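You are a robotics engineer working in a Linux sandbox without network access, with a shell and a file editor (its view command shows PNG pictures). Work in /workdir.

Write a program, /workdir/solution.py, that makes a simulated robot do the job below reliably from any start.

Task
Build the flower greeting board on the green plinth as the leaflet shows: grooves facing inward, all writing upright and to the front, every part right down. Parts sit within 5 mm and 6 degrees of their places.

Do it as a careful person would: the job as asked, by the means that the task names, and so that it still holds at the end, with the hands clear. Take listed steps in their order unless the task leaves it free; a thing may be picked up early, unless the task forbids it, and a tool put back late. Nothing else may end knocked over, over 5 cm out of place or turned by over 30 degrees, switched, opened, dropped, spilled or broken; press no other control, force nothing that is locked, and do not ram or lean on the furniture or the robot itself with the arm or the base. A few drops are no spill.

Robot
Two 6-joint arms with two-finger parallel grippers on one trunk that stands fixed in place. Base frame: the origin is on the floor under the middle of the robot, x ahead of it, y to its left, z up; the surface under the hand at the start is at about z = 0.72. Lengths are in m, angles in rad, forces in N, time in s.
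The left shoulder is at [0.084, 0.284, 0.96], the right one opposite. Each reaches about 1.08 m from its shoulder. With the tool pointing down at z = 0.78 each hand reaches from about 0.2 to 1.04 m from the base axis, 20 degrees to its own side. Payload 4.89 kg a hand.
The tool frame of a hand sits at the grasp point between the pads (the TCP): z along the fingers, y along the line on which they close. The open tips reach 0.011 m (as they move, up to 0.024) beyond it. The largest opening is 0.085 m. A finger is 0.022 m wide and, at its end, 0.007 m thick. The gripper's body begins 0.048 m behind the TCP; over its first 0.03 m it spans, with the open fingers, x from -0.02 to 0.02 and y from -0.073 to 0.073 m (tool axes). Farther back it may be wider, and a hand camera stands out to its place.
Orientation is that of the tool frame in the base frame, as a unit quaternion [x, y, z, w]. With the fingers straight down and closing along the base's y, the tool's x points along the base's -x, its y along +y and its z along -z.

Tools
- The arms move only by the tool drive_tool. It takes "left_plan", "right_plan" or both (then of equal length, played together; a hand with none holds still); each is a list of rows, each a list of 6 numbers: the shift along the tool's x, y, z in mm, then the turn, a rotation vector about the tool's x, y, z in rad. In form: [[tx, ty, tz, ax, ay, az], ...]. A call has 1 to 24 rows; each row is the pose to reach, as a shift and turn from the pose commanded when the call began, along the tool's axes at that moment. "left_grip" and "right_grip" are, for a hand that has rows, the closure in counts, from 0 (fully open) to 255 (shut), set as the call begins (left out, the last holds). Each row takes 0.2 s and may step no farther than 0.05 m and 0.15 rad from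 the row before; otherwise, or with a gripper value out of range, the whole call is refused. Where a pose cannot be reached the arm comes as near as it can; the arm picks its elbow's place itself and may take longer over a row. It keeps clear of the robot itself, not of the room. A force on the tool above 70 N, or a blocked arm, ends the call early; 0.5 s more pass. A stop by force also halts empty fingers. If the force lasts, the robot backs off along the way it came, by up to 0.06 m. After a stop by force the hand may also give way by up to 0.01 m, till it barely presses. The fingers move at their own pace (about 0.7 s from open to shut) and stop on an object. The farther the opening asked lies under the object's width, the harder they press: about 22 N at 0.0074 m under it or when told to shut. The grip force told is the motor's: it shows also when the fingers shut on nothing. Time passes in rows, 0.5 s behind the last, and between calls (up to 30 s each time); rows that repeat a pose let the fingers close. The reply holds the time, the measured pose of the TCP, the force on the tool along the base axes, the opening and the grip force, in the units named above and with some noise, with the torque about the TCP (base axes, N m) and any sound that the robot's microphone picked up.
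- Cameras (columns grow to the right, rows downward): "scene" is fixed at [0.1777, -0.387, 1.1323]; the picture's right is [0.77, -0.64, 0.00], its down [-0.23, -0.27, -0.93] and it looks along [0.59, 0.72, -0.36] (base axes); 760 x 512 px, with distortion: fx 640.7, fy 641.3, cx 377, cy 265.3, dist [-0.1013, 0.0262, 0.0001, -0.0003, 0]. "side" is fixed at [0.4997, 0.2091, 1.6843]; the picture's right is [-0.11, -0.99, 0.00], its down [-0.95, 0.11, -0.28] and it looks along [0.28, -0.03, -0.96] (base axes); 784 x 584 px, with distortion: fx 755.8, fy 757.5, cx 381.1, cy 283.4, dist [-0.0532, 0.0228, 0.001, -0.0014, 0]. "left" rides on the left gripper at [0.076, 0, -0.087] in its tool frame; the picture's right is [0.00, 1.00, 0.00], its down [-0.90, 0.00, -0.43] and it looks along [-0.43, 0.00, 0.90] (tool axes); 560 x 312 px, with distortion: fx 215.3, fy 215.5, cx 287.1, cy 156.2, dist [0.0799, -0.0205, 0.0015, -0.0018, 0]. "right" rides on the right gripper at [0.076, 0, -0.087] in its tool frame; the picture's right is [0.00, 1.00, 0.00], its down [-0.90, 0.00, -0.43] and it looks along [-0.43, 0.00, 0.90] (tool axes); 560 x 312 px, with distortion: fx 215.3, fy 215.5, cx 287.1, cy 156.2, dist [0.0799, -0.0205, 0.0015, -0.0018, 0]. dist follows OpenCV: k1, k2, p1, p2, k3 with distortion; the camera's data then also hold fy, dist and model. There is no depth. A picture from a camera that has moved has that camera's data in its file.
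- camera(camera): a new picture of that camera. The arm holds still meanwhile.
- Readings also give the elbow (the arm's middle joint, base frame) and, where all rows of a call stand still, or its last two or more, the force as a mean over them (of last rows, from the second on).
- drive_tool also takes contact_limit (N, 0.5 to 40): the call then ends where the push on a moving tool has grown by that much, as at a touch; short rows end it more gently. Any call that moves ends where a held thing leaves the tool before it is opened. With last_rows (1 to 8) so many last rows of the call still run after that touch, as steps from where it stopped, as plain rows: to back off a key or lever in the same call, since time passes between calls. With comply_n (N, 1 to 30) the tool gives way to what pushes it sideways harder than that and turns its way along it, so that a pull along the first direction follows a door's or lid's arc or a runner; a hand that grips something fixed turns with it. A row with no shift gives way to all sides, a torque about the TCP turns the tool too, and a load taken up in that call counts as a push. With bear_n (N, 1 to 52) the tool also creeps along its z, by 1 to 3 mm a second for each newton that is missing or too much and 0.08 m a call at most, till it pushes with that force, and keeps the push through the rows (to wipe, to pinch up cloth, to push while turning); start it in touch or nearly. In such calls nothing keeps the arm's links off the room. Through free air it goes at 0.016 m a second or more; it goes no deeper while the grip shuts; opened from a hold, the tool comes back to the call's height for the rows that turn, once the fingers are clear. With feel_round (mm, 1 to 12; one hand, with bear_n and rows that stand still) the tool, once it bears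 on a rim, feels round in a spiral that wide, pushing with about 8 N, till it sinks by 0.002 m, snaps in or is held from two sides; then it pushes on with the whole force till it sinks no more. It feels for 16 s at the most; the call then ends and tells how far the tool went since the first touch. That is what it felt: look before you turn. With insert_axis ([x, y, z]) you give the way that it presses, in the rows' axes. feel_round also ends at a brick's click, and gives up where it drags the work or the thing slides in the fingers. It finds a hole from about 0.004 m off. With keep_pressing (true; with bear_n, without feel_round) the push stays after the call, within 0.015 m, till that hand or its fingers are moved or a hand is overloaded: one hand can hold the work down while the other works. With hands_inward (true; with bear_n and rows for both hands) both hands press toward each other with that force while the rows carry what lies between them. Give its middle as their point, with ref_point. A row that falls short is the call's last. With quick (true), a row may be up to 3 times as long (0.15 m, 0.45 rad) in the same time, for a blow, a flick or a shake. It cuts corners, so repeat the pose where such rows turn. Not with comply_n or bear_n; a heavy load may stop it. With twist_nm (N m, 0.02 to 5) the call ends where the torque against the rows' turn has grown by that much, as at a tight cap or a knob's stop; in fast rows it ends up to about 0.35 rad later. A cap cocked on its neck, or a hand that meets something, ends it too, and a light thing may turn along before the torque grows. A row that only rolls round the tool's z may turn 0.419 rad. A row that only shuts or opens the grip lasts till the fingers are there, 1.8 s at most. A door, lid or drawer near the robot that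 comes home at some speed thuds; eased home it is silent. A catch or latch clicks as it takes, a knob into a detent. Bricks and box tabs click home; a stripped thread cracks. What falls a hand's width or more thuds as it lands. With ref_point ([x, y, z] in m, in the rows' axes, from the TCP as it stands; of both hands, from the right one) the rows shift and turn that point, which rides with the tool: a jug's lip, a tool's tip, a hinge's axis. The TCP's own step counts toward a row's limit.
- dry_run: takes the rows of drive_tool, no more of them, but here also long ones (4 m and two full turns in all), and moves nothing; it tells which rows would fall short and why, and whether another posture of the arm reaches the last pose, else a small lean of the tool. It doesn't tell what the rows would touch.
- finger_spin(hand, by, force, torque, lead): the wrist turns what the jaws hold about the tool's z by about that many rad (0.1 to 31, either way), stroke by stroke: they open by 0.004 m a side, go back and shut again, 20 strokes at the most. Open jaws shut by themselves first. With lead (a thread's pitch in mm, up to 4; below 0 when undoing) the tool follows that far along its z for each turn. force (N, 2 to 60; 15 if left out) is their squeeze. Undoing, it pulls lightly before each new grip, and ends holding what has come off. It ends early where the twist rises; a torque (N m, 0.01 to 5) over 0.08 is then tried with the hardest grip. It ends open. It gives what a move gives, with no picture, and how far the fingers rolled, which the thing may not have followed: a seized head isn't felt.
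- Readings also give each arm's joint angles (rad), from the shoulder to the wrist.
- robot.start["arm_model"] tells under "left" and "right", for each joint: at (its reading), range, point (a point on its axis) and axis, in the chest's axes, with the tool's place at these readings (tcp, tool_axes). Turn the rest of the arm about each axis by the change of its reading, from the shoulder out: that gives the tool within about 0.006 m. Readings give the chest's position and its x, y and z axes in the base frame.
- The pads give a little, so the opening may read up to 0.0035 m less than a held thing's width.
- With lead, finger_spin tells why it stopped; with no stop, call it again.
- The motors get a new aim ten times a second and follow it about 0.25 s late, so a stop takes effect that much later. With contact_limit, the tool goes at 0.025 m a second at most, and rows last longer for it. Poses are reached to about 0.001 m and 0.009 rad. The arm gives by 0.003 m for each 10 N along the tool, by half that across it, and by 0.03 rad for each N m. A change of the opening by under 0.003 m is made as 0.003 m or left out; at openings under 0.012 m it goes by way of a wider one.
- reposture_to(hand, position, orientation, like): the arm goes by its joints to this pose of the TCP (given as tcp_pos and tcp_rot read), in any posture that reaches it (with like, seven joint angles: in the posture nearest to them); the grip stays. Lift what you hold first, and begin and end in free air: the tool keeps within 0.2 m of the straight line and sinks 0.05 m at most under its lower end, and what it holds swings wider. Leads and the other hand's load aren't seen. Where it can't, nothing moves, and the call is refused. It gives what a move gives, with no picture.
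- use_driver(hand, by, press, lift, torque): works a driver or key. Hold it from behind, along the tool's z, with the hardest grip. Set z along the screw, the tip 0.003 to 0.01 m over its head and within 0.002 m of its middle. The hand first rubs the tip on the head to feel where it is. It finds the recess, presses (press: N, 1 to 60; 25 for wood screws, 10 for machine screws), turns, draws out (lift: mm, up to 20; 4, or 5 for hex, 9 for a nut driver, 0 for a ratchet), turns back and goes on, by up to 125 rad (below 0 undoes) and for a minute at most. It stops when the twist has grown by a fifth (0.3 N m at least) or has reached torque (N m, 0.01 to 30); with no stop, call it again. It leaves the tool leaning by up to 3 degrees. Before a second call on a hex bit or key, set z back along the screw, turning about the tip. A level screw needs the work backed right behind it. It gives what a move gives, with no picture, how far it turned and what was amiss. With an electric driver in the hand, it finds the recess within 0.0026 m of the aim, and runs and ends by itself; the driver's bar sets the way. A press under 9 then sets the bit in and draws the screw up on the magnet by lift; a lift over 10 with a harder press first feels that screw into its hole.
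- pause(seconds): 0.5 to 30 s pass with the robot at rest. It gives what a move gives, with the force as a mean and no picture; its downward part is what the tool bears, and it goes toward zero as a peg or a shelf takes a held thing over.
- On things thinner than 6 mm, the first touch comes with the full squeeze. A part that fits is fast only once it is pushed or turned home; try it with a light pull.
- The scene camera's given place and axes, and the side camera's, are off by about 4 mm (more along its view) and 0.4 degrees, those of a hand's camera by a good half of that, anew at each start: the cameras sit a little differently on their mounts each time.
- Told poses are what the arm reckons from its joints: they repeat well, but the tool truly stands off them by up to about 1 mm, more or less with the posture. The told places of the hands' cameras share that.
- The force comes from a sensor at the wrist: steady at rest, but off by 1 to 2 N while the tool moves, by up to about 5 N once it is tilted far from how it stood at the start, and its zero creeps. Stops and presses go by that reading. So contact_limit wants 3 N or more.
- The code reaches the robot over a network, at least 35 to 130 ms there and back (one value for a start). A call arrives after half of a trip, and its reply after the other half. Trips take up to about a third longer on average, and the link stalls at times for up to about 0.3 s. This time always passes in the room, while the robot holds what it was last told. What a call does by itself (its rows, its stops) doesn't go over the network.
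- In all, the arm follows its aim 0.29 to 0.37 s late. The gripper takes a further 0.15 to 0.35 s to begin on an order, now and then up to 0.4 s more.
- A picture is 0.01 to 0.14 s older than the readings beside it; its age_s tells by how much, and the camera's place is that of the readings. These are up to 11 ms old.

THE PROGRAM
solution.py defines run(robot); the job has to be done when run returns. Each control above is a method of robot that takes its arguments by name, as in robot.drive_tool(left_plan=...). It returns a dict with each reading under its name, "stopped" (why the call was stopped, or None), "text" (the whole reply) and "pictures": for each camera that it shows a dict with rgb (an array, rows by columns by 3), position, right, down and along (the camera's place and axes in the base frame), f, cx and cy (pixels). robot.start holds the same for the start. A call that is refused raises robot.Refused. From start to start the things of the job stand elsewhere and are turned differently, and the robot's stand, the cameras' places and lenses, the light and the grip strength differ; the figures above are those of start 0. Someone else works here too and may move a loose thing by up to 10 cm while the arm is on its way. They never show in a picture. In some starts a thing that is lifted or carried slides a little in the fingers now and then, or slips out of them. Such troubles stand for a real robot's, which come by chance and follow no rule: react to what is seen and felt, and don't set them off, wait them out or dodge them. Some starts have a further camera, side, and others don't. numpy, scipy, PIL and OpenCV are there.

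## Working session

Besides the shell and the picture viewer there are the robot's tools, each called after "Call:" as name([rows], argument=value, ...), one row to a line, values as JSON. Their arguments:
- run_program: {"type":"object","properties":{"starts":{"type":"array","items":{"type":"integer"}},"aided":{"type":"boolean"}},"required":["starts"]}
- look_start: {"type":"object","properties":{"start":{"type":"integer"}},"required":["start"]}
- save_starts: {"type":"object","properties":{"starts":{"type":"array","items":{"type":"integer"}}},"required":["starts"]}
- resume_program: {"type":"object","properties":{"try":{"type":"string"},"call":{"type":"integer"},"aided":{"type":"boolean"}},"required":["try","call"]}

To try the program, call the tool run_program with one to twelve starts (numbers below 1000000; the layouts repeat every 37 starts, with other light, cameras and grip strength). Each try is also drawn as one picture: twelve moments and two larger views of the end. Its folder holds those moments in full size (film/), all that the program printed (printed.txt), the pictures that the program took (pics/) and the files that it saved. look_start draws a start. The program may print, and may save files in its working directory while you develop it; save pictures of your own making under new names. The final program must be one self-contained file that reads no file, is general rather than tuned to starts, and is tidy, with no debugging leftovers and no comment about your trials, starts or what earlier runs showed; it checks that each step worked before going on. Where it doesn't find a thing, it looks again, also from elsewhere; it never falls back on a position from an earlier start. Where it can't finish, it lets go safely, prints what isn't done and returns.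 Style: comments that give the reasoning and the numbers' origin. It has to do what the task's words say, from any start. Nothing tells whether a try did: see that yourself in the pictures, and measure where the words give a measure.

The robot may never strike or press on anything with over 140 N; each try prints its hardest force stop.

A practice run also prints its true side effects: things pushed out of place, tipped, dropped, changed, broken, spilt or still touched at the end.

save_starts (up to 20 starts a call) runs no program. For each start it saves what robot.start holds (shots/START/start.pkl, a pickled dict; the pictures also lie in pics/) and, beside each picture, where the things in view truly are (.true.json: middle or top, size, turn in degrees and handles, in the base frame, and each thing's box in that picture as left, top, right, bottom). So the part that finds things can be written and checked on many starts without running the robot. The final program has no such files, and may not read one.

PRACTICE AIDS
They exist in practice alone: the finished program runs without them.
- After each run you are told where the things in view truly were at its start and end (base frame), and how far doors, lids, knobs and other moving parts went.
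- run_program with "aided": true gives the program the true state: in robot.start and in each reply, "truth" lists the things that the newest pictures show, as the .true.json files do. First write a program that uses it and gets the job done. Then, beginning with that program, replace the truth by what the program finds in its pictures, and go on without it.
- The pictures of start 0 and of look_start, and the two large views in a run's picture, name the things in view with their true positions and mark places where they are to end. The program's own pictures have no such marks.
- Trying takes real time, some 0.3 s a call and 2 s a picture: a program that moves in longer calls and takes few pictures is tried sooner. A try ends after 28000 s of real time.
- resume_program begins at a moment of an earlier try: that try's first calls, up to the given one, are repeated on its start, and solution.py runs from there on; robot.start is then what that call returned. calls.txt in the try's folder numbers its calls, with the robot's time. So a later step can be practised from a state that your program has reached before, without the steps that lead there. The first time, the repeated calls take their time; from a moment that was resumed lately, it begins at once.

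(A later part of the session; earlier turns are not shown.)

Call:
run_program(starts=[214,208,220,200])

```text
start 214: the program ran to its end; ended at 1050 s after 505 calls; force stops 0; side effects: none; picture: runs/042_start214/film.png
truly, at the start (base frame, m): green plinth middle [0.797, 0.325, 0.734], turned 96.0 degrees; red lettered panel middle [0.618, 0.455, 0.759], turned -90.0 degrees; blue lettered panel middle [0.682, 0.455, 0.759], turned -90.0 degrees; gold grooved post middle [0.735, 0.035, 0.812], turned -180.0 degrees; yellow posy middle [0.828, 0.116, 0.748], turned 124.0 degrees; gold grooved post middle [0.735, -0.045, 0.812], turned -180.0 degrees; yellow posy middle [0.782, -0.023, 0.748], turned 47.0 degrees; pink flower crown middle [0.64, 0.201, 0.751], turned -98.0 degrees; white name card middle [0.62, -0.005, 0.745], turned -90.0 degrees; narrow pink petal cup middle [0.695, -0.142, 0.749], turned -90.0 degrees; sleeve with two leaves middle [0.695, -0.225, 0.747], turned -90.0 degrees; stem with a brass nut middle [0.777, -0.142, 0.772], turned -90.0 degrees; wide red petal cup middle [0.777, -0.23, 0.747], turned -90.0 degrees; pale green calyx middle [0.695, -0.312, 0.738], turned -90.0 degrees; cream light bud middle [0.777, -0.31, 0.752], turned -90.0 degrees
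truly, at the end (base frame, m): green plinth middle [0.758, 0.326, 0.734], turned 79.0 degrees; red lettered panel middle [0.738, 0.33, 0.781], turned 79.0 degrees; blue lettered panel middle [0.738, 0.33, 0.847], turned 79.0 degrees; gold grooved post middle [0.757, 0.428, 0.812], turned -101.0 degrees; yellow posy middle [0.768, 0.234, 0.756], turned -123.0 degrees; gold grooved post middle [0.719, 0.231, 0.812], turned 79.0 degrees; yellow posy middle [0.802, 0.407, 0.756], turned 109.0 degrees; pink flower crown middle [0.738, 0.33, 0.914], turned 79.0 degrees; white name card middle [0.787, 0.319, 0.758], turned 79.0 degrees; narrow pink petal cup middle [0.695, -0.142, 0.749], turned -90.0 degrees; sleeve with two leaves middle [0.695, -0.225, 0.747], turned -90.0 degrees
the posy slipped out of the left hand; trying again
the name card slipped out of the left hand; trying again
The board is built.

start 208: the program ran to its end; ended at 992 s after 457 calls; force stops 0; side effects: none; picture: runs/042_start208/film.png
truly, at the start (base frame, m): green plinth middle [0.656, -0.453, 0.734], turned 59.0 degrees; red lettered panel middle [0.653, -0.221, 0.759], turned -135.0 degrees; blue lettered panel middle [0.698, -0.266, 0.759], turned -135.0 degrees; gold grooved post middle [0.439, -0.601, 0.812], turned 135.0 degrees; yellow posy middle [0.415, -0.537, 0.748], turned 114.0 degrees; gold grooved post middle [0.382, -0.657, 0.812], turned 135.0 degrees; yellow posy middle [0.522, -0.593, 0.748], turned 177.0 degrees; pink flower crown middle [0.444, -0.413, 0.751], turned -133.0 degrees; white name card middle [0.329, -0.548, 0.745], turned -135.0 degrees; narrow pink petal cup middle [0.285, -0.698, 0.749], turned -135.0 degrees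; stem with a brass nut middle [0.343, -0.756, 0.772], turned -135.0 degrees; flower board leaflet middle [0.819, -0.581, 0.853], turned -136.0 degrees
truly, at the end (base frame, m): green plinth middle [0.655, -0.453, 0.734], turned 59.0 degrees; red lettered panel middle [0.638, -0.443, 0.781], turned 59.0 degrees; blue lettered panel middle [0.638, -0.443, 0.847], turned 58.0 degrees; gold grooved post middle [0.586, -0.528, 0.812], turned 58.0 degrees; yellow posy middle [0.725, -0.393, 0.756], turned -150.0 degrees; gold grooved post middle [0.69, -0.357, 0.812], turned -121.0 degrees; yellow posy middle [0.633, -0.543, 0.756], turned -26.0 degrees; pink flower crown middle [0.638, -0.443, 0.914], turned 59.0 degrees; flower board leaflet middle [0.819, -0.581, 0.853], turned -136.0 degrees
the left arm did not get through: it fell short; trying again
the left arm did not get through: it fell short; trying again
The board is built.

start 220: the program ran to its end; ended at 3494 s after 1418 calls; force stops 0; side effects: none; picture: runs/042_start220/film.png
truly, at the start (base frame, m): green plinth middle [0.589, -0.532, 0.734], turned 50.0 degrees; red lettered panel middle [0.653, -0.221, 0.759], turned -135.0 degrees; blue lettered panel middle [0.698, -0.266, 0.759], turned -135.0 degrees; gold grooved post middle [0.439, -0.601, 0.812], turned 135.0 degrees; yellow posy middle [0.458, -0.51, 0.748], turned 28.0 degrees; gold grooved post middle [0.382, -0.657, 0.812], turned 135.0 degrees; yellow posy middle [0.246, -0.624, 0.748], turned -43.0 degrees; pink flower crown middle [0.47, -0.371, 0.751], turned 50.0 degrees; white name card middle [0.329, -0.548, 0.745], turned -135.0 degrees; cream light bud middle [0.225, -0.875, 0.752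], turned -135.0 degrees; rose lamp leaflet middle [0.335, -1.056, 0.853], turned -135.0 degrees; wide red petal cup middle [0.281, -0.818, 0.747], turned -135.0 degrees; pale green calyx middle [0.165, -0.818, 0.738], turned -135.0 degrees; round lamp base middle [0.114, -0.947, 0.745], turned -135.0 degrees; sleeve with two leaves middle [0.227, -0.757, 0.747], turned -135.0 degrees; white battery with a red end middle [0.053, -0.824, 0.733], turned -135.0 degrees
truly, at the end (base frame, m): green plinth middle [0.588, -0.532, 0.734], turned 50.0 degrees; red lettered panel middle [0.572, -0.52, 0.781], turned 50.0 degrees; blue lettered panel middle [0.491, -0.437, 0.756], turned 45.0 degrees; gold grooved post middle [0.509, -0.596, 0.812], turned 50.0 degrees; yellow posy middle [0.553, -0.618, 0.756], turned -134.0 degrees; gold grooved post middle [0.636, -0.442, 0.812], turned -130.0 degrees; yellow posy middle [0.665, -0.482, 0.756], turned -39.0 degrees; pink flower crown middle [0.512, -0.749, 0.751], turned 18.0 degrees; white name card middle [0.531, -0.422, 0.721], turned -134.0 degrees; flower board leaflet middle [0.841, -0.56, 0.853], turned -135.0 degrees
the plinth has moved; trying again
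the plinth has moved; trying again
the plinth has moved; trying again
the left arm did not get through: it fell short; trying again
the red panel has come out; trying again
the red panel has come out; trying again
the red panel has come out; trying again
no hand could take the blue panel where it was; trying again
solution.py:432: RuntimeWarning: divide by zero encountered in scalar divide
  return np.c_[places, self.normals[faces], np.full(count, areas.sum() / count), self.colours[faces]]
no hand could take the name card where it was; trying again
no hand could take the name card where it was; trying again
no hand could take the name card where it was; trying again
no hand could take the name card where it was; trying again
no hand could take the name card where it was; trying again
the red panel has come out; trying again
Not done: blue panel, crown, name card.

start 200: the program ran to its end; ended at 898 s after 469 calls; force stops 0; side effects: none; picture: runs/042_start200/film.png
truly, at the start (base frame, m): green plinth middle [0.834, 0.26, 0.734], turned -97.0 degrees; red lettered panel middle [0.668, 0.455, 0.759], turned -90.0 degrees; blue lettered panel middle [0.732, 0.455, 0.759], turned -90.0 degrees; gold grooved post middle [0.785, 0.035, 0.812], turned -180.0 degrees; yellow posy middle [0.905, -0.043, 0.748], turned -118.0 degrees; gold grooved post middle [0.785, -0.045, 0.812], turned -180.0 degrees; yellow posy middle [0.621, 0.01, 0.748], turned -171.0 degrees; pink flower crown middle [0.73, 0.207, 0.751], turned -88.0 degrees; white name card middle [0.67, -0.005, 0.745], turned -90.0 degrees; narrow pink petal cup middle [0.745, -0.142, 0.749], turned -90.0 degrees; sleeve with two leaves middle [0.745, -0.225, 0.747],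 turned -90.0 degrees; stem with a brass nut middle [0.827, -0.142, 0.772], turned -90.0 degrees; pale green calyx middle [0.745, -0.312, 0.738], turned -90.0 degrees; wide red petal cup middle [0.827, -0.23, 0.747], turned -90.0 degrees; cream light bud middle [0.827, -0.31, 0.752], turned -90.0 degrees; white battery with a red end middle [0.67, -0.395, 0.733], turned -90.0 degrees
truly, at the end (base frame, m): green plinth middle [0.834, 0.26, 0.734], turned -97.0 degrees; red lettered panel middle [0.854, 0.258, 0.781], turned -97.0 degrees; blue lettered panel middle [0.855, 0.258, 0.847], turned -97.0 degrees; gold grooved post middle [0.842, 0.158, 0.812], turned 83.0 degrees; yellow posy middle [0.796, 0.177, 0.756], turned -92.0 degrees; gold grooved post middle [0.867, 0.357, 0.812], turned -97.0 degrees; yellow posy middle [0.818, 0.351, 0.756], turned 168.0 degrees; pink flower crown middle [0.855, 0.258, 0.914], turned 83.0 degrees; white name card middle [0.805, 0.264, 0.758], turned -98.0 degrees; narrow pink petal cup middle [0.745, -0.142, 0.749], turned -90.0 degrees
the post slipped out of the left hand; trying again
the crown cannot be made out in the fingers; trying again
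The board is built.
```

View /workdir/runs/042_start220/film.png

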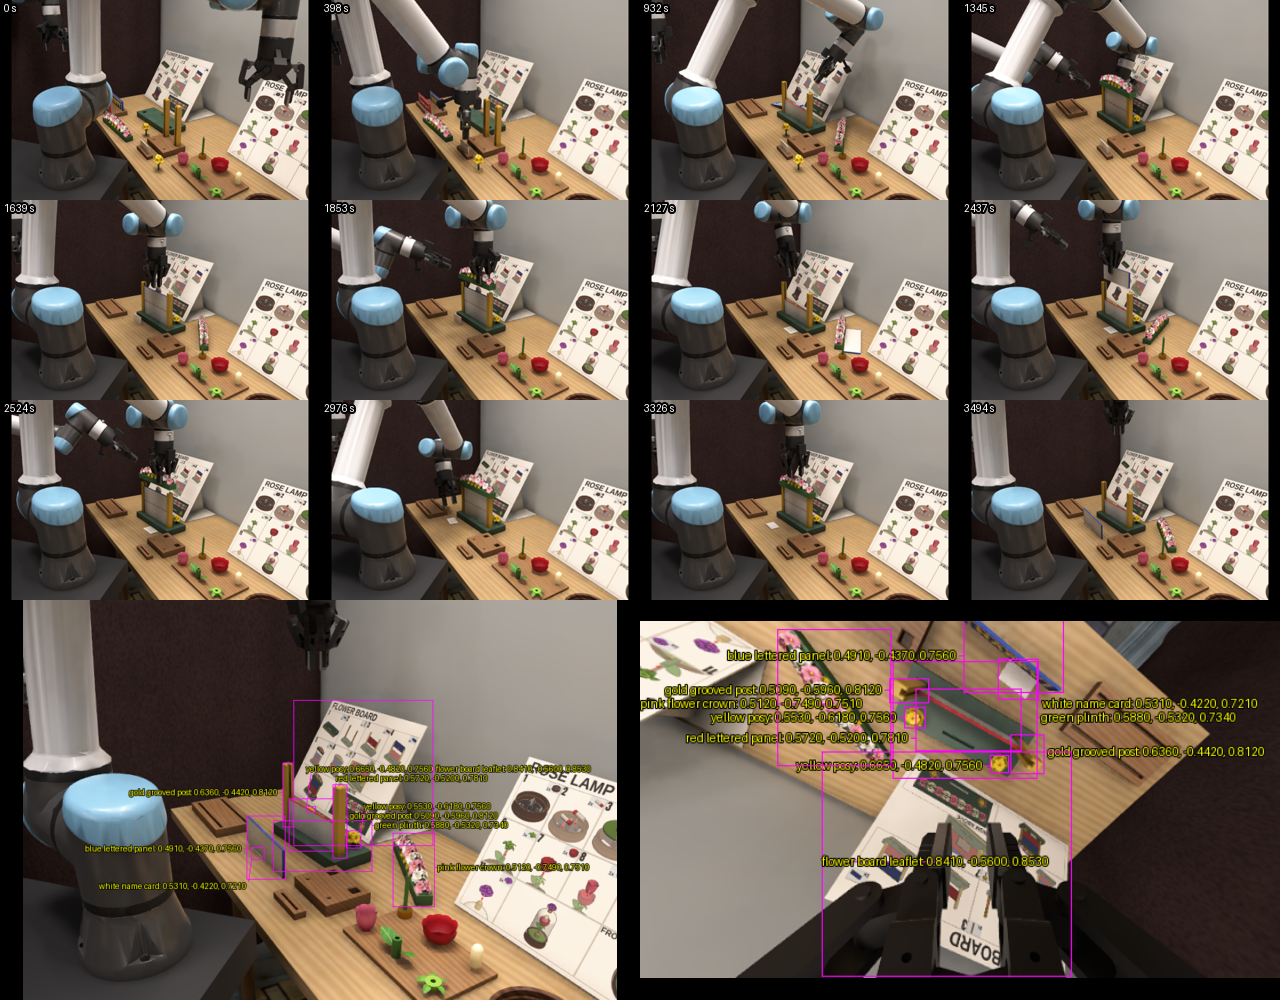

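```bash
cd /workdir/runs; ls 042_start220 042_start220/film; ls 042_start220/pics | wc -l; ls 042_start220/pics | head -5; cat 042_start220/printed.txt | head -30; sed -n 1,3p 042_start220/calls.txt
```

```text
042_start220:
calls.txt
film
film.png
pics
printed.txt
solution.py

042_start220/film:
00_0s.png
01_398s.png
02_932s.png
03_1345s.png
04_1639s.png
05_1853s.png
06_2127s.png
07_2437s.png
08_2524s.png
09_2976s.png
10_3326s.png
11_3494s.png
1194
000_left.json
000_left.png
000_right.json
000_right.png
000_scene.json
the plinth has moved; trying again
the plinth has moved; trying again
the plinth has moved; trying again
the left arm did not get through: it fell short; trying again
the red panel has come out; trying again
the red panel has come out; trying again
the red panel has come out; trying again
no hand could take the blue panel where it was; trying again
solution.py:432: RuntimeWarning: divide by zero encountered in scalar divide
  return np.c_[places, self.normals[faces], np.full(count, areas.sum() / count), self.colours[faces]]
no hand could take the name card where it was; trying again
no hand could take the name card where it was; trying again
no hand could take the name card where it was; trying again
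no hand could take the name card where it was; trying again
no hand could take the name card where it was; trying again
the red panel has come out; trying again
Not done: blue panel, crown, name card.
1 3.4 s drive_tool
2 3.5 s camera
3 8.6 s drive_tool
```

```bash
cd /workdir; ls runs | tail -12; cat runs/042_start220/printed.txt | head -60; wc -l dev/src/*.py
```

```text
039_start155
039_start156
039_start157
040_start155
041_start158
041_start159
041_start160
041_start161
042_start200
042_start208
042_start214
042_start220
the plinth has moved; trying again
the plinth has moved; trying again
the plinth has moved; trying again
the left arm did not get through: it fell short; trying again
the red panel has come out; trying again
the red panel has come out; trying again
the red panel has come out; trying again
no hand could take the blue panel where it was; trying again
solution.py:432: RuntimeWarning: divide by zero encountered in scalar divide
  return np.c_[places, self.normals[faces], np.full(count, areas.sum() / count), self.colours[faces]]
no hand could take the name card where it was; trying again
no hand could take the name card where it was; trying again
no hand could take the name card where it was; trying again
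no hand could take the name card where it was; trying again
no hand could take the name card where it was; trying again
the red panel has come out; trying again
Not done: blue panel, crown, name card.
   174 dev/src/10_base.py
    98 dev/src/20_arm_shape.py
   121 dev/src/30_view.py
   195 dev/src/40_shapes.py
   195 dev/src/50_fit.py
   230 dev/src/60_room.py
   294 dev/src/70_arm.py
   173 dev/src/80_grasp.py
   165 dev/src/85_find.py
   710 dev/src/90_job.py
  2355 total
```

View /workdir/runs/042_start208/film.png

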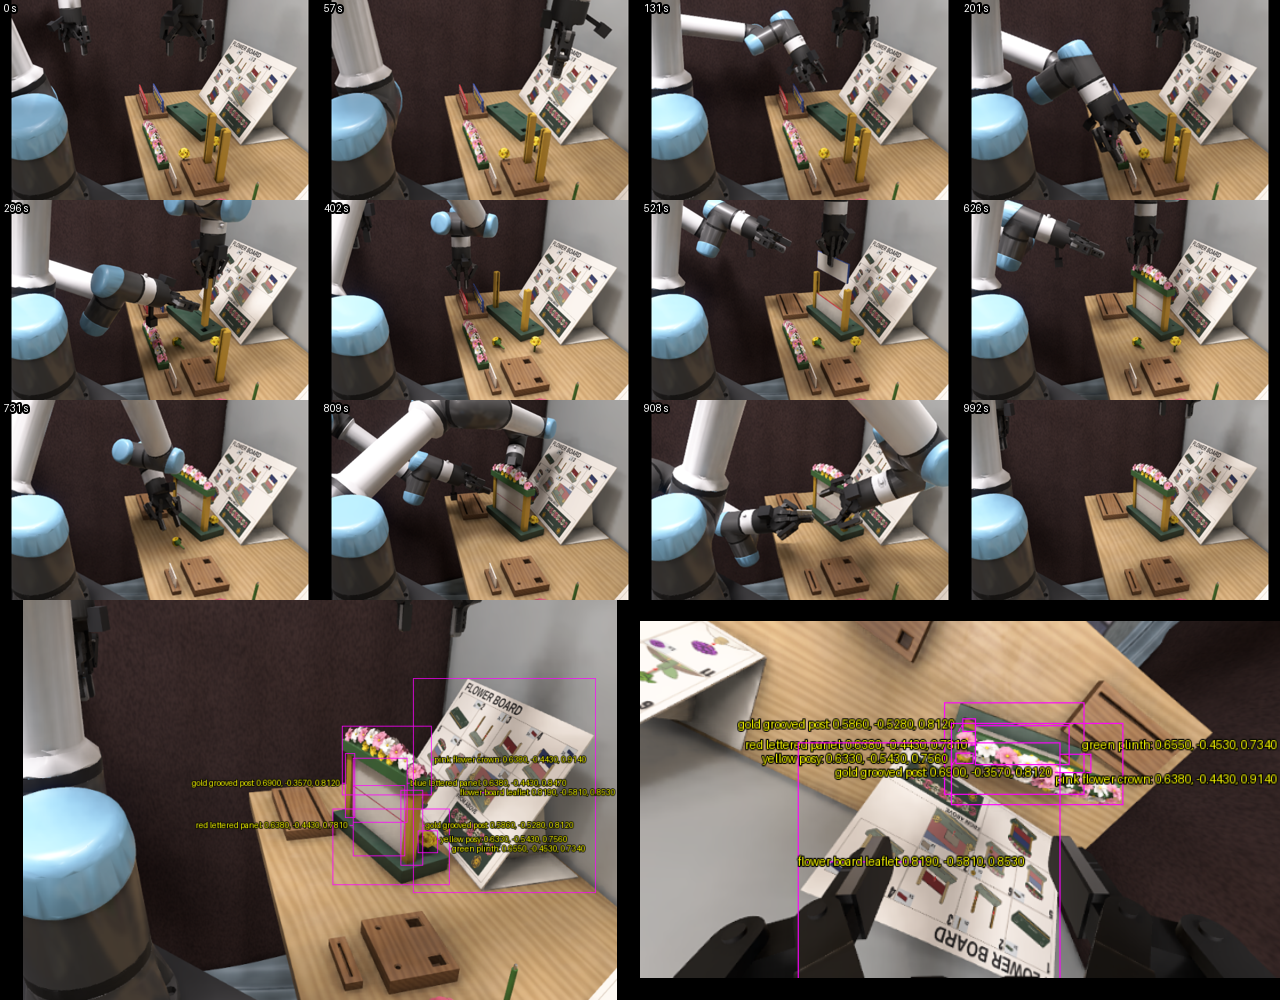

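```bash
cd /workdir; ls runs/042_start208/pics | grep png | tail -30; tail -30 runs/042_start208/calls.txt | cut -c1-200; cat runs/042_start208/printed.txt; ls runs/042_start208
```

```text
414_right.png
415_scene.png
416_side.png
417_left.png
420_right.png
423_right.png
425_right.png
428_scene.png
429_right.png
430_left.png
431_side.png
437_right.png
439_left.png
441_left.png
451_left.png
455_right.png
457_right.png
467_left.png
468_right.png
469_scene.png
470_side.png
471_left.png
477_right.png
478_scene.png
479_side.png
480_left.png
482_right.png
485_right.png
486_scene.png
487_side.png
428 937.6 s drive_tool
429 939.8 s drive_tool
430 945.2 s drive_tool
431 948.5 s drive_tool
432 951.7 s drive_tool
433 955.2 s drive_tool
434 955.2 s camera
435 955.3 s camera
436 955.4 s camera
437 955.5 s camera
438 955.6 s camera
439 957.5 s drive_tool
440 961.2 s drive_tool
441 962.6 s drive_tool
442 965.3 s drive_tool
443 967.3 s drive_tool
444 967.4 s camera
445 967.4 s camera
446 967.6 s camera
447 967.7 s camera
448 969.9 s drive_tool
449 969.9 s camera
450 975.6 s drive_tool
451 980.8 s drive_tool
452 980.9 s camera
453 981.0 s camera
454 981.1 s camera
455 984.9 s drive_tool
456 988.4 s drive_tool
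457 991.6 s drive_tool
the left arm did not get through: it fell short; trying again
the left arm did not get through: it fell short; trying again
The board is built.
calls.txt
film
film.png
pics
printed.txt
solution.py
```

```bash
cd /workdir/dev; cat src/85_find.py; cat src/30_view.py
```

```text
# ------------------------------------------------------------------------------ keeping track of things

FOUND = 0.45  # share of its outline that a true find shows at the least
SURE = 0.6    # the straight edges of other things can make up nearly this much
SWAY = (0.002, 0.002, 0.003, 0.03, 0.03, 0.03)  # for fit(): how far a part may be off once it was measured


def viewing_distance(shape):
    """Near enough for about 1 mm a pixel, far enough to hold the whole thing."""
    return 0.14 + 0.4 * shape.length


class Finder:
    """Finds and measures the things on the bench."""

    def __init__(self, rig):
        self.rig, self.doubted = rig, []

    @property
    def room(self):
        return self.rig.room

    def overview(self, above=0.0):
        """Three pictures each of four stretches of the bench, which reach as far as the arms do.
        One of the three is from the front, which the flat parts face."""
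        views, bench, arms = [], self.room.bench, self.rig.empty_arms
        for along in (0.16, 0.36, 0.56, 0.76):
            corners = apply(bench, [(along + dx, 0.17 + dy, 0.02) for dx in (-0.1, 0.1) for dy in (-0.12, 0.12)])
            front = self.rig.looks_at(1, corners, 0.4, arms, facing=[unit(Z - bench[:3, 1])], above=above)
            views += front + self.rig.looks_at(2, corners, 0.4, arms, front, above=above)
        return views

    def survey(self, things):
        """Maps the bench from on high: its edges, the leaflets, these things, and whatever else stands there."""
        views = []
        for freedom in (0, 0, 1):  # each round adds pictures from other places
            views += self.overview()
            self.rig.room = Room(bench_corner(self.rig.first_views + views))
            leaflets = [Thing(LEAFLET, np.eye(4)) for _ in range(2)]  # this kit's, and the next one's
            for thing in leaflets + things:
                found = Search(thing, views[-18:], self.room, freedom).candidates(self.room.scatter())
                if found and found[0].match() > FOUND - 0.05:
                    thing.frame, thing.shown = found[0].frame, found[0].shown
                    self.room.things.append(thing)
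                    self.room.note_stand(thing)
            if all(thing in self.room.things for thing in leaflets[:1] + things):
                break
        self.room.note_clutter(views)
        self.room.surveyed = 0.95

    def guesses(self, thing, height):
        """Where the thing may be: where it was, then round about there, then anywhere on the bench.
        Till it is found, the hands keep above the height that it may have."""
        last = thing.middle
        around = last * (1, 1, 0) + [(dx, dy, BENCH_Z + 0.02) for dx in (-0.1, 0.1) for dy in (-0.1, 0.1)]
        if thing in self.room.things:
            yield thing.frame
        for widely in (False, True):
            views = (self.overview(height) if widely else
                     self.rig.looks_at(3, around, 0.33, self.rig.empty_arms, above=height))
            found = [each for freedom in ((0,) if thing.shape.steady else (1, 2)) if views
                     for each in Search(thing, views, self.room, freedom).candidates(self.room.scatter())[:2]]
            found.sort(key=lambda each: 0.4 * np.linalg.norm(each.middle - last) - each.match())
            for i, each in enumerate(found):
                is_new = all(np.linalg.norm(each.middle - other.middle) > 0.03 for other in found[:i])
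                if is_new and each.match() > 0.25:
                    yield each.frame

    def recognise(self, thing, views):
        """Measures the thing in close views, trusting the belief only for where to search. Returns whether
        it is there. Of two poses that fit about as well, the one with less freedom is taken."""
        near = thing.middle + self.rig.random.uniform(-1, 1, (40000, 3)) * (0.03 + 0.6 * thing.shape.length)
        found = []
        for freedom, charge in enumerate((0, 0.03, 0.08)[:1 if thing.shape.steady else 3]):
            search = Search(thing, views, self.room, freedom)
            own = [search.fitted(thing.frame)] if freedom == 2 or freedom == 0 and thing.upright else []
            found += [(each.match() - charge, each) for each in own + search.candidates(near[near[:, 2] > BENCH_Z], 2)]
        best = max(found, key=lambda pair: pair[0])[1]
        thing.frame, thing.shown = best.frame, best.shown
        return thing.match() > FOUND and not any(thing.belied_by([view], 0.22) for view in views)

    def has_moved(self, thing, before, views):
        """After a fit: whether the views belie the thing's place. A place is doubted once only, since
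        a poor view would otherwise hold the job up for good."""
        if not thing.belied_by(views) or any(apart(before, frame)[0] < 0.005 for frame in self.doubted):
            return False
        self.doubted.append(before)
        thing.frame = before
        return True

    def is_gone(self, thing, views):
        """Whether the views show other colours where the thing should be. A part that is there has its own
        on over 60 % of its faces, if print up to 3 pixels wide is left out."""
        patches, blockers, matches = thing.shape.patches, self.room.furnishings(thing), []
        points, normals = apply(thing.frame, patches[:, :3]), patches[:, 3:6] @ thing.frame[:3, :3].T
        for view in views:
            (row, column, shown), eye = view.locate(points), view.frame[:3, 3]
            shown &= np.sum(normals * unit(eye - points), axis=1) > 0.4
            shown &= ~blockers.hide(eye, points + 0.003 * normals)
            for colour in set(patches[shown, 7]):
                own = shown & (patches[:, 7] == colour)
                matches += list(ndimage.maximum_filter(view.layer(COLOURS[int(colour)]), 7)[row[own], column[own]])
        return len(matches) >= 20 and np.mean(matches) < 0.35

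    def look_closely(self, thing, count, facing=()):
        return self.rig.looks_at(count, thing.points, viewing_distance(thing.shape), self.rig.empty_arms,
                                 facing=facing, ignoring=[thing])

    def tell_sides(self, thing, views, belief):
        """Turns the thing's frame to its true likeness. While several are in doubt, the faces that would
        bear their marks are looked at; the pictures are added to the views."""
        blockers = self.room.furnishings(thing)
        for looks_left in (2, 1, 0):
            scores, frames = side_scores(thing, views, blockers)
            thing.frame, in_doubt = frames[scores.argmax()], frames[scores > scores.max() - 0.15]
            thing.sides_known = len(in_doubt) == 1
            normals = [normal for normal in in_doubt[:, :3, :3] @ thing.shape.marks[0, 0, 3:6] if normal[2] > -0.5]
            if thing.sides_known or not normals or not looks_left:
                return
            views += self.look_closely(thing, 1, facing=normals)
            fit([belief()], views, blockers)

    def read_print(self, thing):
        """For a printed part in its block: the kit holds it upright, most likely facing out."""
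        views, blockers = self.find(thing), self.room.furnishings(thing)
        turns = sorted(thing.frame @ thing.shape.likeness,
                       key=lambda frame: -3 * frame[2, 2] - frame[:3, 1] @ self.room.bench[:3, 1])
        for thing.frame in turns[:2]:
            views += self.look_closely(thing, 1, facing=[-thing.frame[:3, 1]])
            fit([resting(thing)], views, blockers)
            if learn_print(thing, views, blockers):
                return
        thing.frame, thing.sides_known = turns[0], True

    def find(self, thing, height=None):
        """Measures the thing from close by, searching for it if it has moved. Returns the pictures."""
        finds, last, middle, was_in_block = [], thing.frame, thing.middle, self.room.in_block(thing)
        for thing.frame in self.guesses(thing, height or thing.shape.size[2] + 0.02):
            if thing not in self.room.things:
                self.room.things.append(thing)
            views = self.look_closely(thing, 3)
            seen = views and self.recognise(thing, views)
            self.room.things.remove(thing)
            if seen:
                finds.append((thing.match(), thing.frame, thing.shown, views))
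                if thing.match() > SURE or np.linalg.norm(thing.middle - middle) < 0.01:
                    break
        if not finds:
            thing.frame = last  # the next search begins there again
            raise Trouble(f"the {thing.shape.name} is nowhere to be seen")
        _, thing.frame, thing.shown, views = max(finds, key=lambda each: each[0])
        self.room.things.append(thing)
        likest = min(thing.frame @ thing.shape.likeness, key=lambda frame: apart(frame, last)[1])
        if not len(thing.shape.marks) or thing.sides_known and was_in_block and apart(likest, last)[0] < 0.005:
            thing.frame = likest
        else:
            self.tell_sides(thing, views, lambda: resting(thing))
        sunk = BENCH_Z - apply(thing.frame, thing.shape.corners)[:, 2].min()
        thing.frame = shifted(thing.frame, np.clip(sunk, 0, 0.002) * Z)  # a thin part's height comes out that low
        if was_in_block and self.room.in_block(thing):
            self.room.note_stand(thing)
        self.room.clear_away(thing)
        return views


# ---------------------------------------------------------------------------------------- pictures

WOOD_TINT = np.array([1.25, 1.0, 0.68])  # the bench top's colour in neutral light


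def ramp(value, zero, one):
    return np.clip((value - zero) / (one - zero), 0, 1)


def colour_classes(rgb):
    """How surely each pixel has each colour, 0 to 255, for a picture scaled to the bench's tint.

    The logarithms of red/green and green/blue hardly change with shading. Wood lies near the line
    yellowness = 1.8 * redness, from the lit top to its darkest sides; gold lies well above it.
    """
    red, green, blue = np.moveaxis(cv2.GaussianBlur(rgb, (0, 0), 0.6) + 0.04, -1, 0)
    redness, yellowness = np.log(red / green), np.log(green / blue)
    lit = ramp(np.maximum(red, np.maximum(green, blue)), 0.08, 0.16)
    golden = ramp(yellowness - 1.8 * redness, 0.2, 0.4)
    greenish = ramp(redness, 0.04, -0.08)
    glare = ramp(green, 0.8, 1.1) * ramp(redness, -0.15, -0.08)  # overexposed yellow loses its red
    # An upright white face takes on some of the bench's warmth, which itself is 0.58 by this sum.
    neutral = (ramp(abs(redness - 0.08), 0.19, 0.13) * ramp(abs(yellowness - 0.11), 0.2, 0.14)
               * ramp(redness + yellowness, 0.5, 0.43))
    classes = {
        "teal": (ramp(redness - 0.3 * np.maximum(yellowness - 0.25, 0), 0.04, -0.06)  # its sides look olive
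                 * ramp(yellowness, 0, 0.1) * ramp(yellowness, 0.65, 0.52) * ramp(green, 1.3, 1)),
        "leaf": greenish * ramp(yellowness, 0.2, 0.35) * ramp(green, 1.2, 0.9),
        "gold": golden * ramp(yellowness, 0.22, 0.35) * np.maximum(1 - greenish, glare),
        "amber": ramp(yellowness, 0.45, 0.6) * ramp(redness, 0.08, 0.15),
        "olive": ramp(green, 0.46, 0.36) * ramp(redness, 0.28, 0.2) * ramp(yellowness, 0.1, 0.2),
        "red": ramp(redness, 0.4, 0.6) * ramp(yellowness, 0.4, 0.25),
        "blue": ramp(yellowness, -0.05, -0.2) * ramp(redness, 0.25, 0.1),
        "pink": ramp(redness, 0.15, 0.28) * ramp(yellowness, 0.22, 0.12) * ramp(red, 0.35, 0.55),
        "white": neutral * ramp(green, 0.3, 0.5),
        "pale": neutral,  # white, in light or shade
        "wood": ramp(redness, 0.1, 0.15) * ramp(redness, 0.55, 0.45) * ramp(yellowness, 0.2, 0.27) * (1 - golden),
    }
    classes["petal"] = np.minimum(classes["pink"] + 0.6 * classes["white"] + 0.5 * classes["leaf"], 1)
    return np.stack([(255 * classes[name] * lit).astype(np.uint8) for name in COLOURS], -1)


COLOURS = ("teal", "leaf", "gold", "red", "blue", "white", "pale", "wood", "petal", "amber", "olive")
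# In shade, lit by the bench alone, these colours turn into others, too common to search by.
SHADES = {"gold": "amber", "teal": "olive", "leaf": "olive"}


class Camera:
    """What is learnt about one camera: its colour cast, and how it truly sits on its mount."""

    def __init__(self, name):
        self.name, self.gain, self.wood_pixels = name, np.full(3, 1 / 150), 0
        self.error, self.rays = np.zeros(6), None
        # The robot's data: 4 mm and 0.4 degrees, more along the view; a hand's a good half of that.
        spread = np.array([0.004, 0.004, 0.008, 0.007, 0.007, 0.007]) * (0.6 if name in HANDS else 1)
        self.information = np.diag(spread ** -2)

    def balanced(self, rgb):
        """The picture scaled so that the bench has WOOD_TINT, judged from the best sight of it so far."""
        red, green, blue = np.moveaxis(rgb + 1, -1, 0)
        wood = (abs(red / green - 1.25) < 0.13) & (abs(blue / green - 0.74) < 0.12) & (green > 70)
        if wood.sum() > max(self.wood_pixels, 2000):
            self.wood_pixels, self.gain = wood.sum(), WOOD_TINT / np.median(rgb[wood], axis=0)
        return (rgb * self.gain).astype(np.float32)


class View:
    """One picture, with its colours sorted and the robot's own place in it worked out."""

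    NUMBERS = itertools.count()

    def __init__(self, camera, picture, robot_boxes):
        self.camera, self.error, self.name = camera, np.zeros(6), (camera.name, next(self.NUMBERS))
        axes = np.array([picture["right"], picture["down"], picture["along"]], float).T
        self.told = pose(picture["position"], Rotation.from_matrix(axes).as_matrix())
        self.focal = np.array([picture["f"], picture.get("fy", picture["f"])])
        self.centre = np.array([picture["cx"], picture["cy"]])
        self.lens = np.array(picture.get("dist", np.zeros(5)), float)
        self.rgb = camera.balanced(picture["rgb"].astype(np.float32))
        self.size = np.array(self.rgb.shape[1::-1])
        self.colours = colour_classes(self.rgb)
        if camera.rays is None:
            grid = np.stack(np.meshgrid(*[np.arange(0.5, n, 2) for n in self.size]), -1)
            flat = cv2.undistortPoints(((grid - self.centre) / self.focal).reshape(-1, 1, 2), np.eye(3), self.lens)
            camera.rays = unit(np.dstack([flat.reshape(grid.shape), np.ones(grid.shape[:2])]))
        self.robot_ranges = self.ranges(robot_boxes)

    @property
    def frame(self):
        return nudged(self.told, self.camera.error + self.error)

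    def layer(self, colour):
        """How surely each pixel has the named colour, 0 to 1."""
        return self.colours[..., COLOURS.index(colour)] / np.float32(255)

    def project(self, points):
        """Pixel (column, row) of each point, and whether that lies in the picture."""
        local = apply(inverse(self.frame), points)
        flat = local[..., :2] / np.maximum(local[..., 2:], 0.005)
        # Far outside the picture the lens polynomial folds back, so it is held at the corners' radius.
        square = np.minimum((flat ** 2).sum(-1, keepdims=True), ((0.55 * self.size / self.focal) ** 2).sum())
        k1, k2, p1, p2, k3 = self.lens
        slant = np.array([p2, p1])
        swell = 1 + square * (k1 + square * (k2 + square * k3)) + 2 * np.clip(flat, -2, 2) @ slant[:, None]
        pixels = (flat * swell + square * slant) * self.focal + self.centre
        return pixels, (local[..., 2] > 0.02) & np.all((pixels >= 0) & (pixels <= self.size - 1), -1)

    def locate(self, points):
        """The row and column where each point shows, and whether it shows well before any part of the robot."""
        pixels, shown = self.project(points)
        column, row = np.moveaxis(np.clip(np.rint(pixels), 0, self.size - 1).astype(int), -1, 0)
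        ranges = np.linalg.norm(points - self.told[:3, 3], axis=-1)
        return row, column, shown & (ranges < self.robot_ranges[row, column] - 0.04)

    def ranges(self, boxes):
        """For each pixel: how far off the boxes are there, worked out at every second pixel."""
        frame, rays = self.frame, self.camera.rays
        ranges = boxes.entry(frame[:3, 3], rays.reshape(-1, 3) @ frame[:3, :3].T).astype(np.float32)
        return cv2.resize(ranges.reshape(rays.shape[:2]), tuple(self.size), interpolation=cv2.INTER_NEAREST)
```

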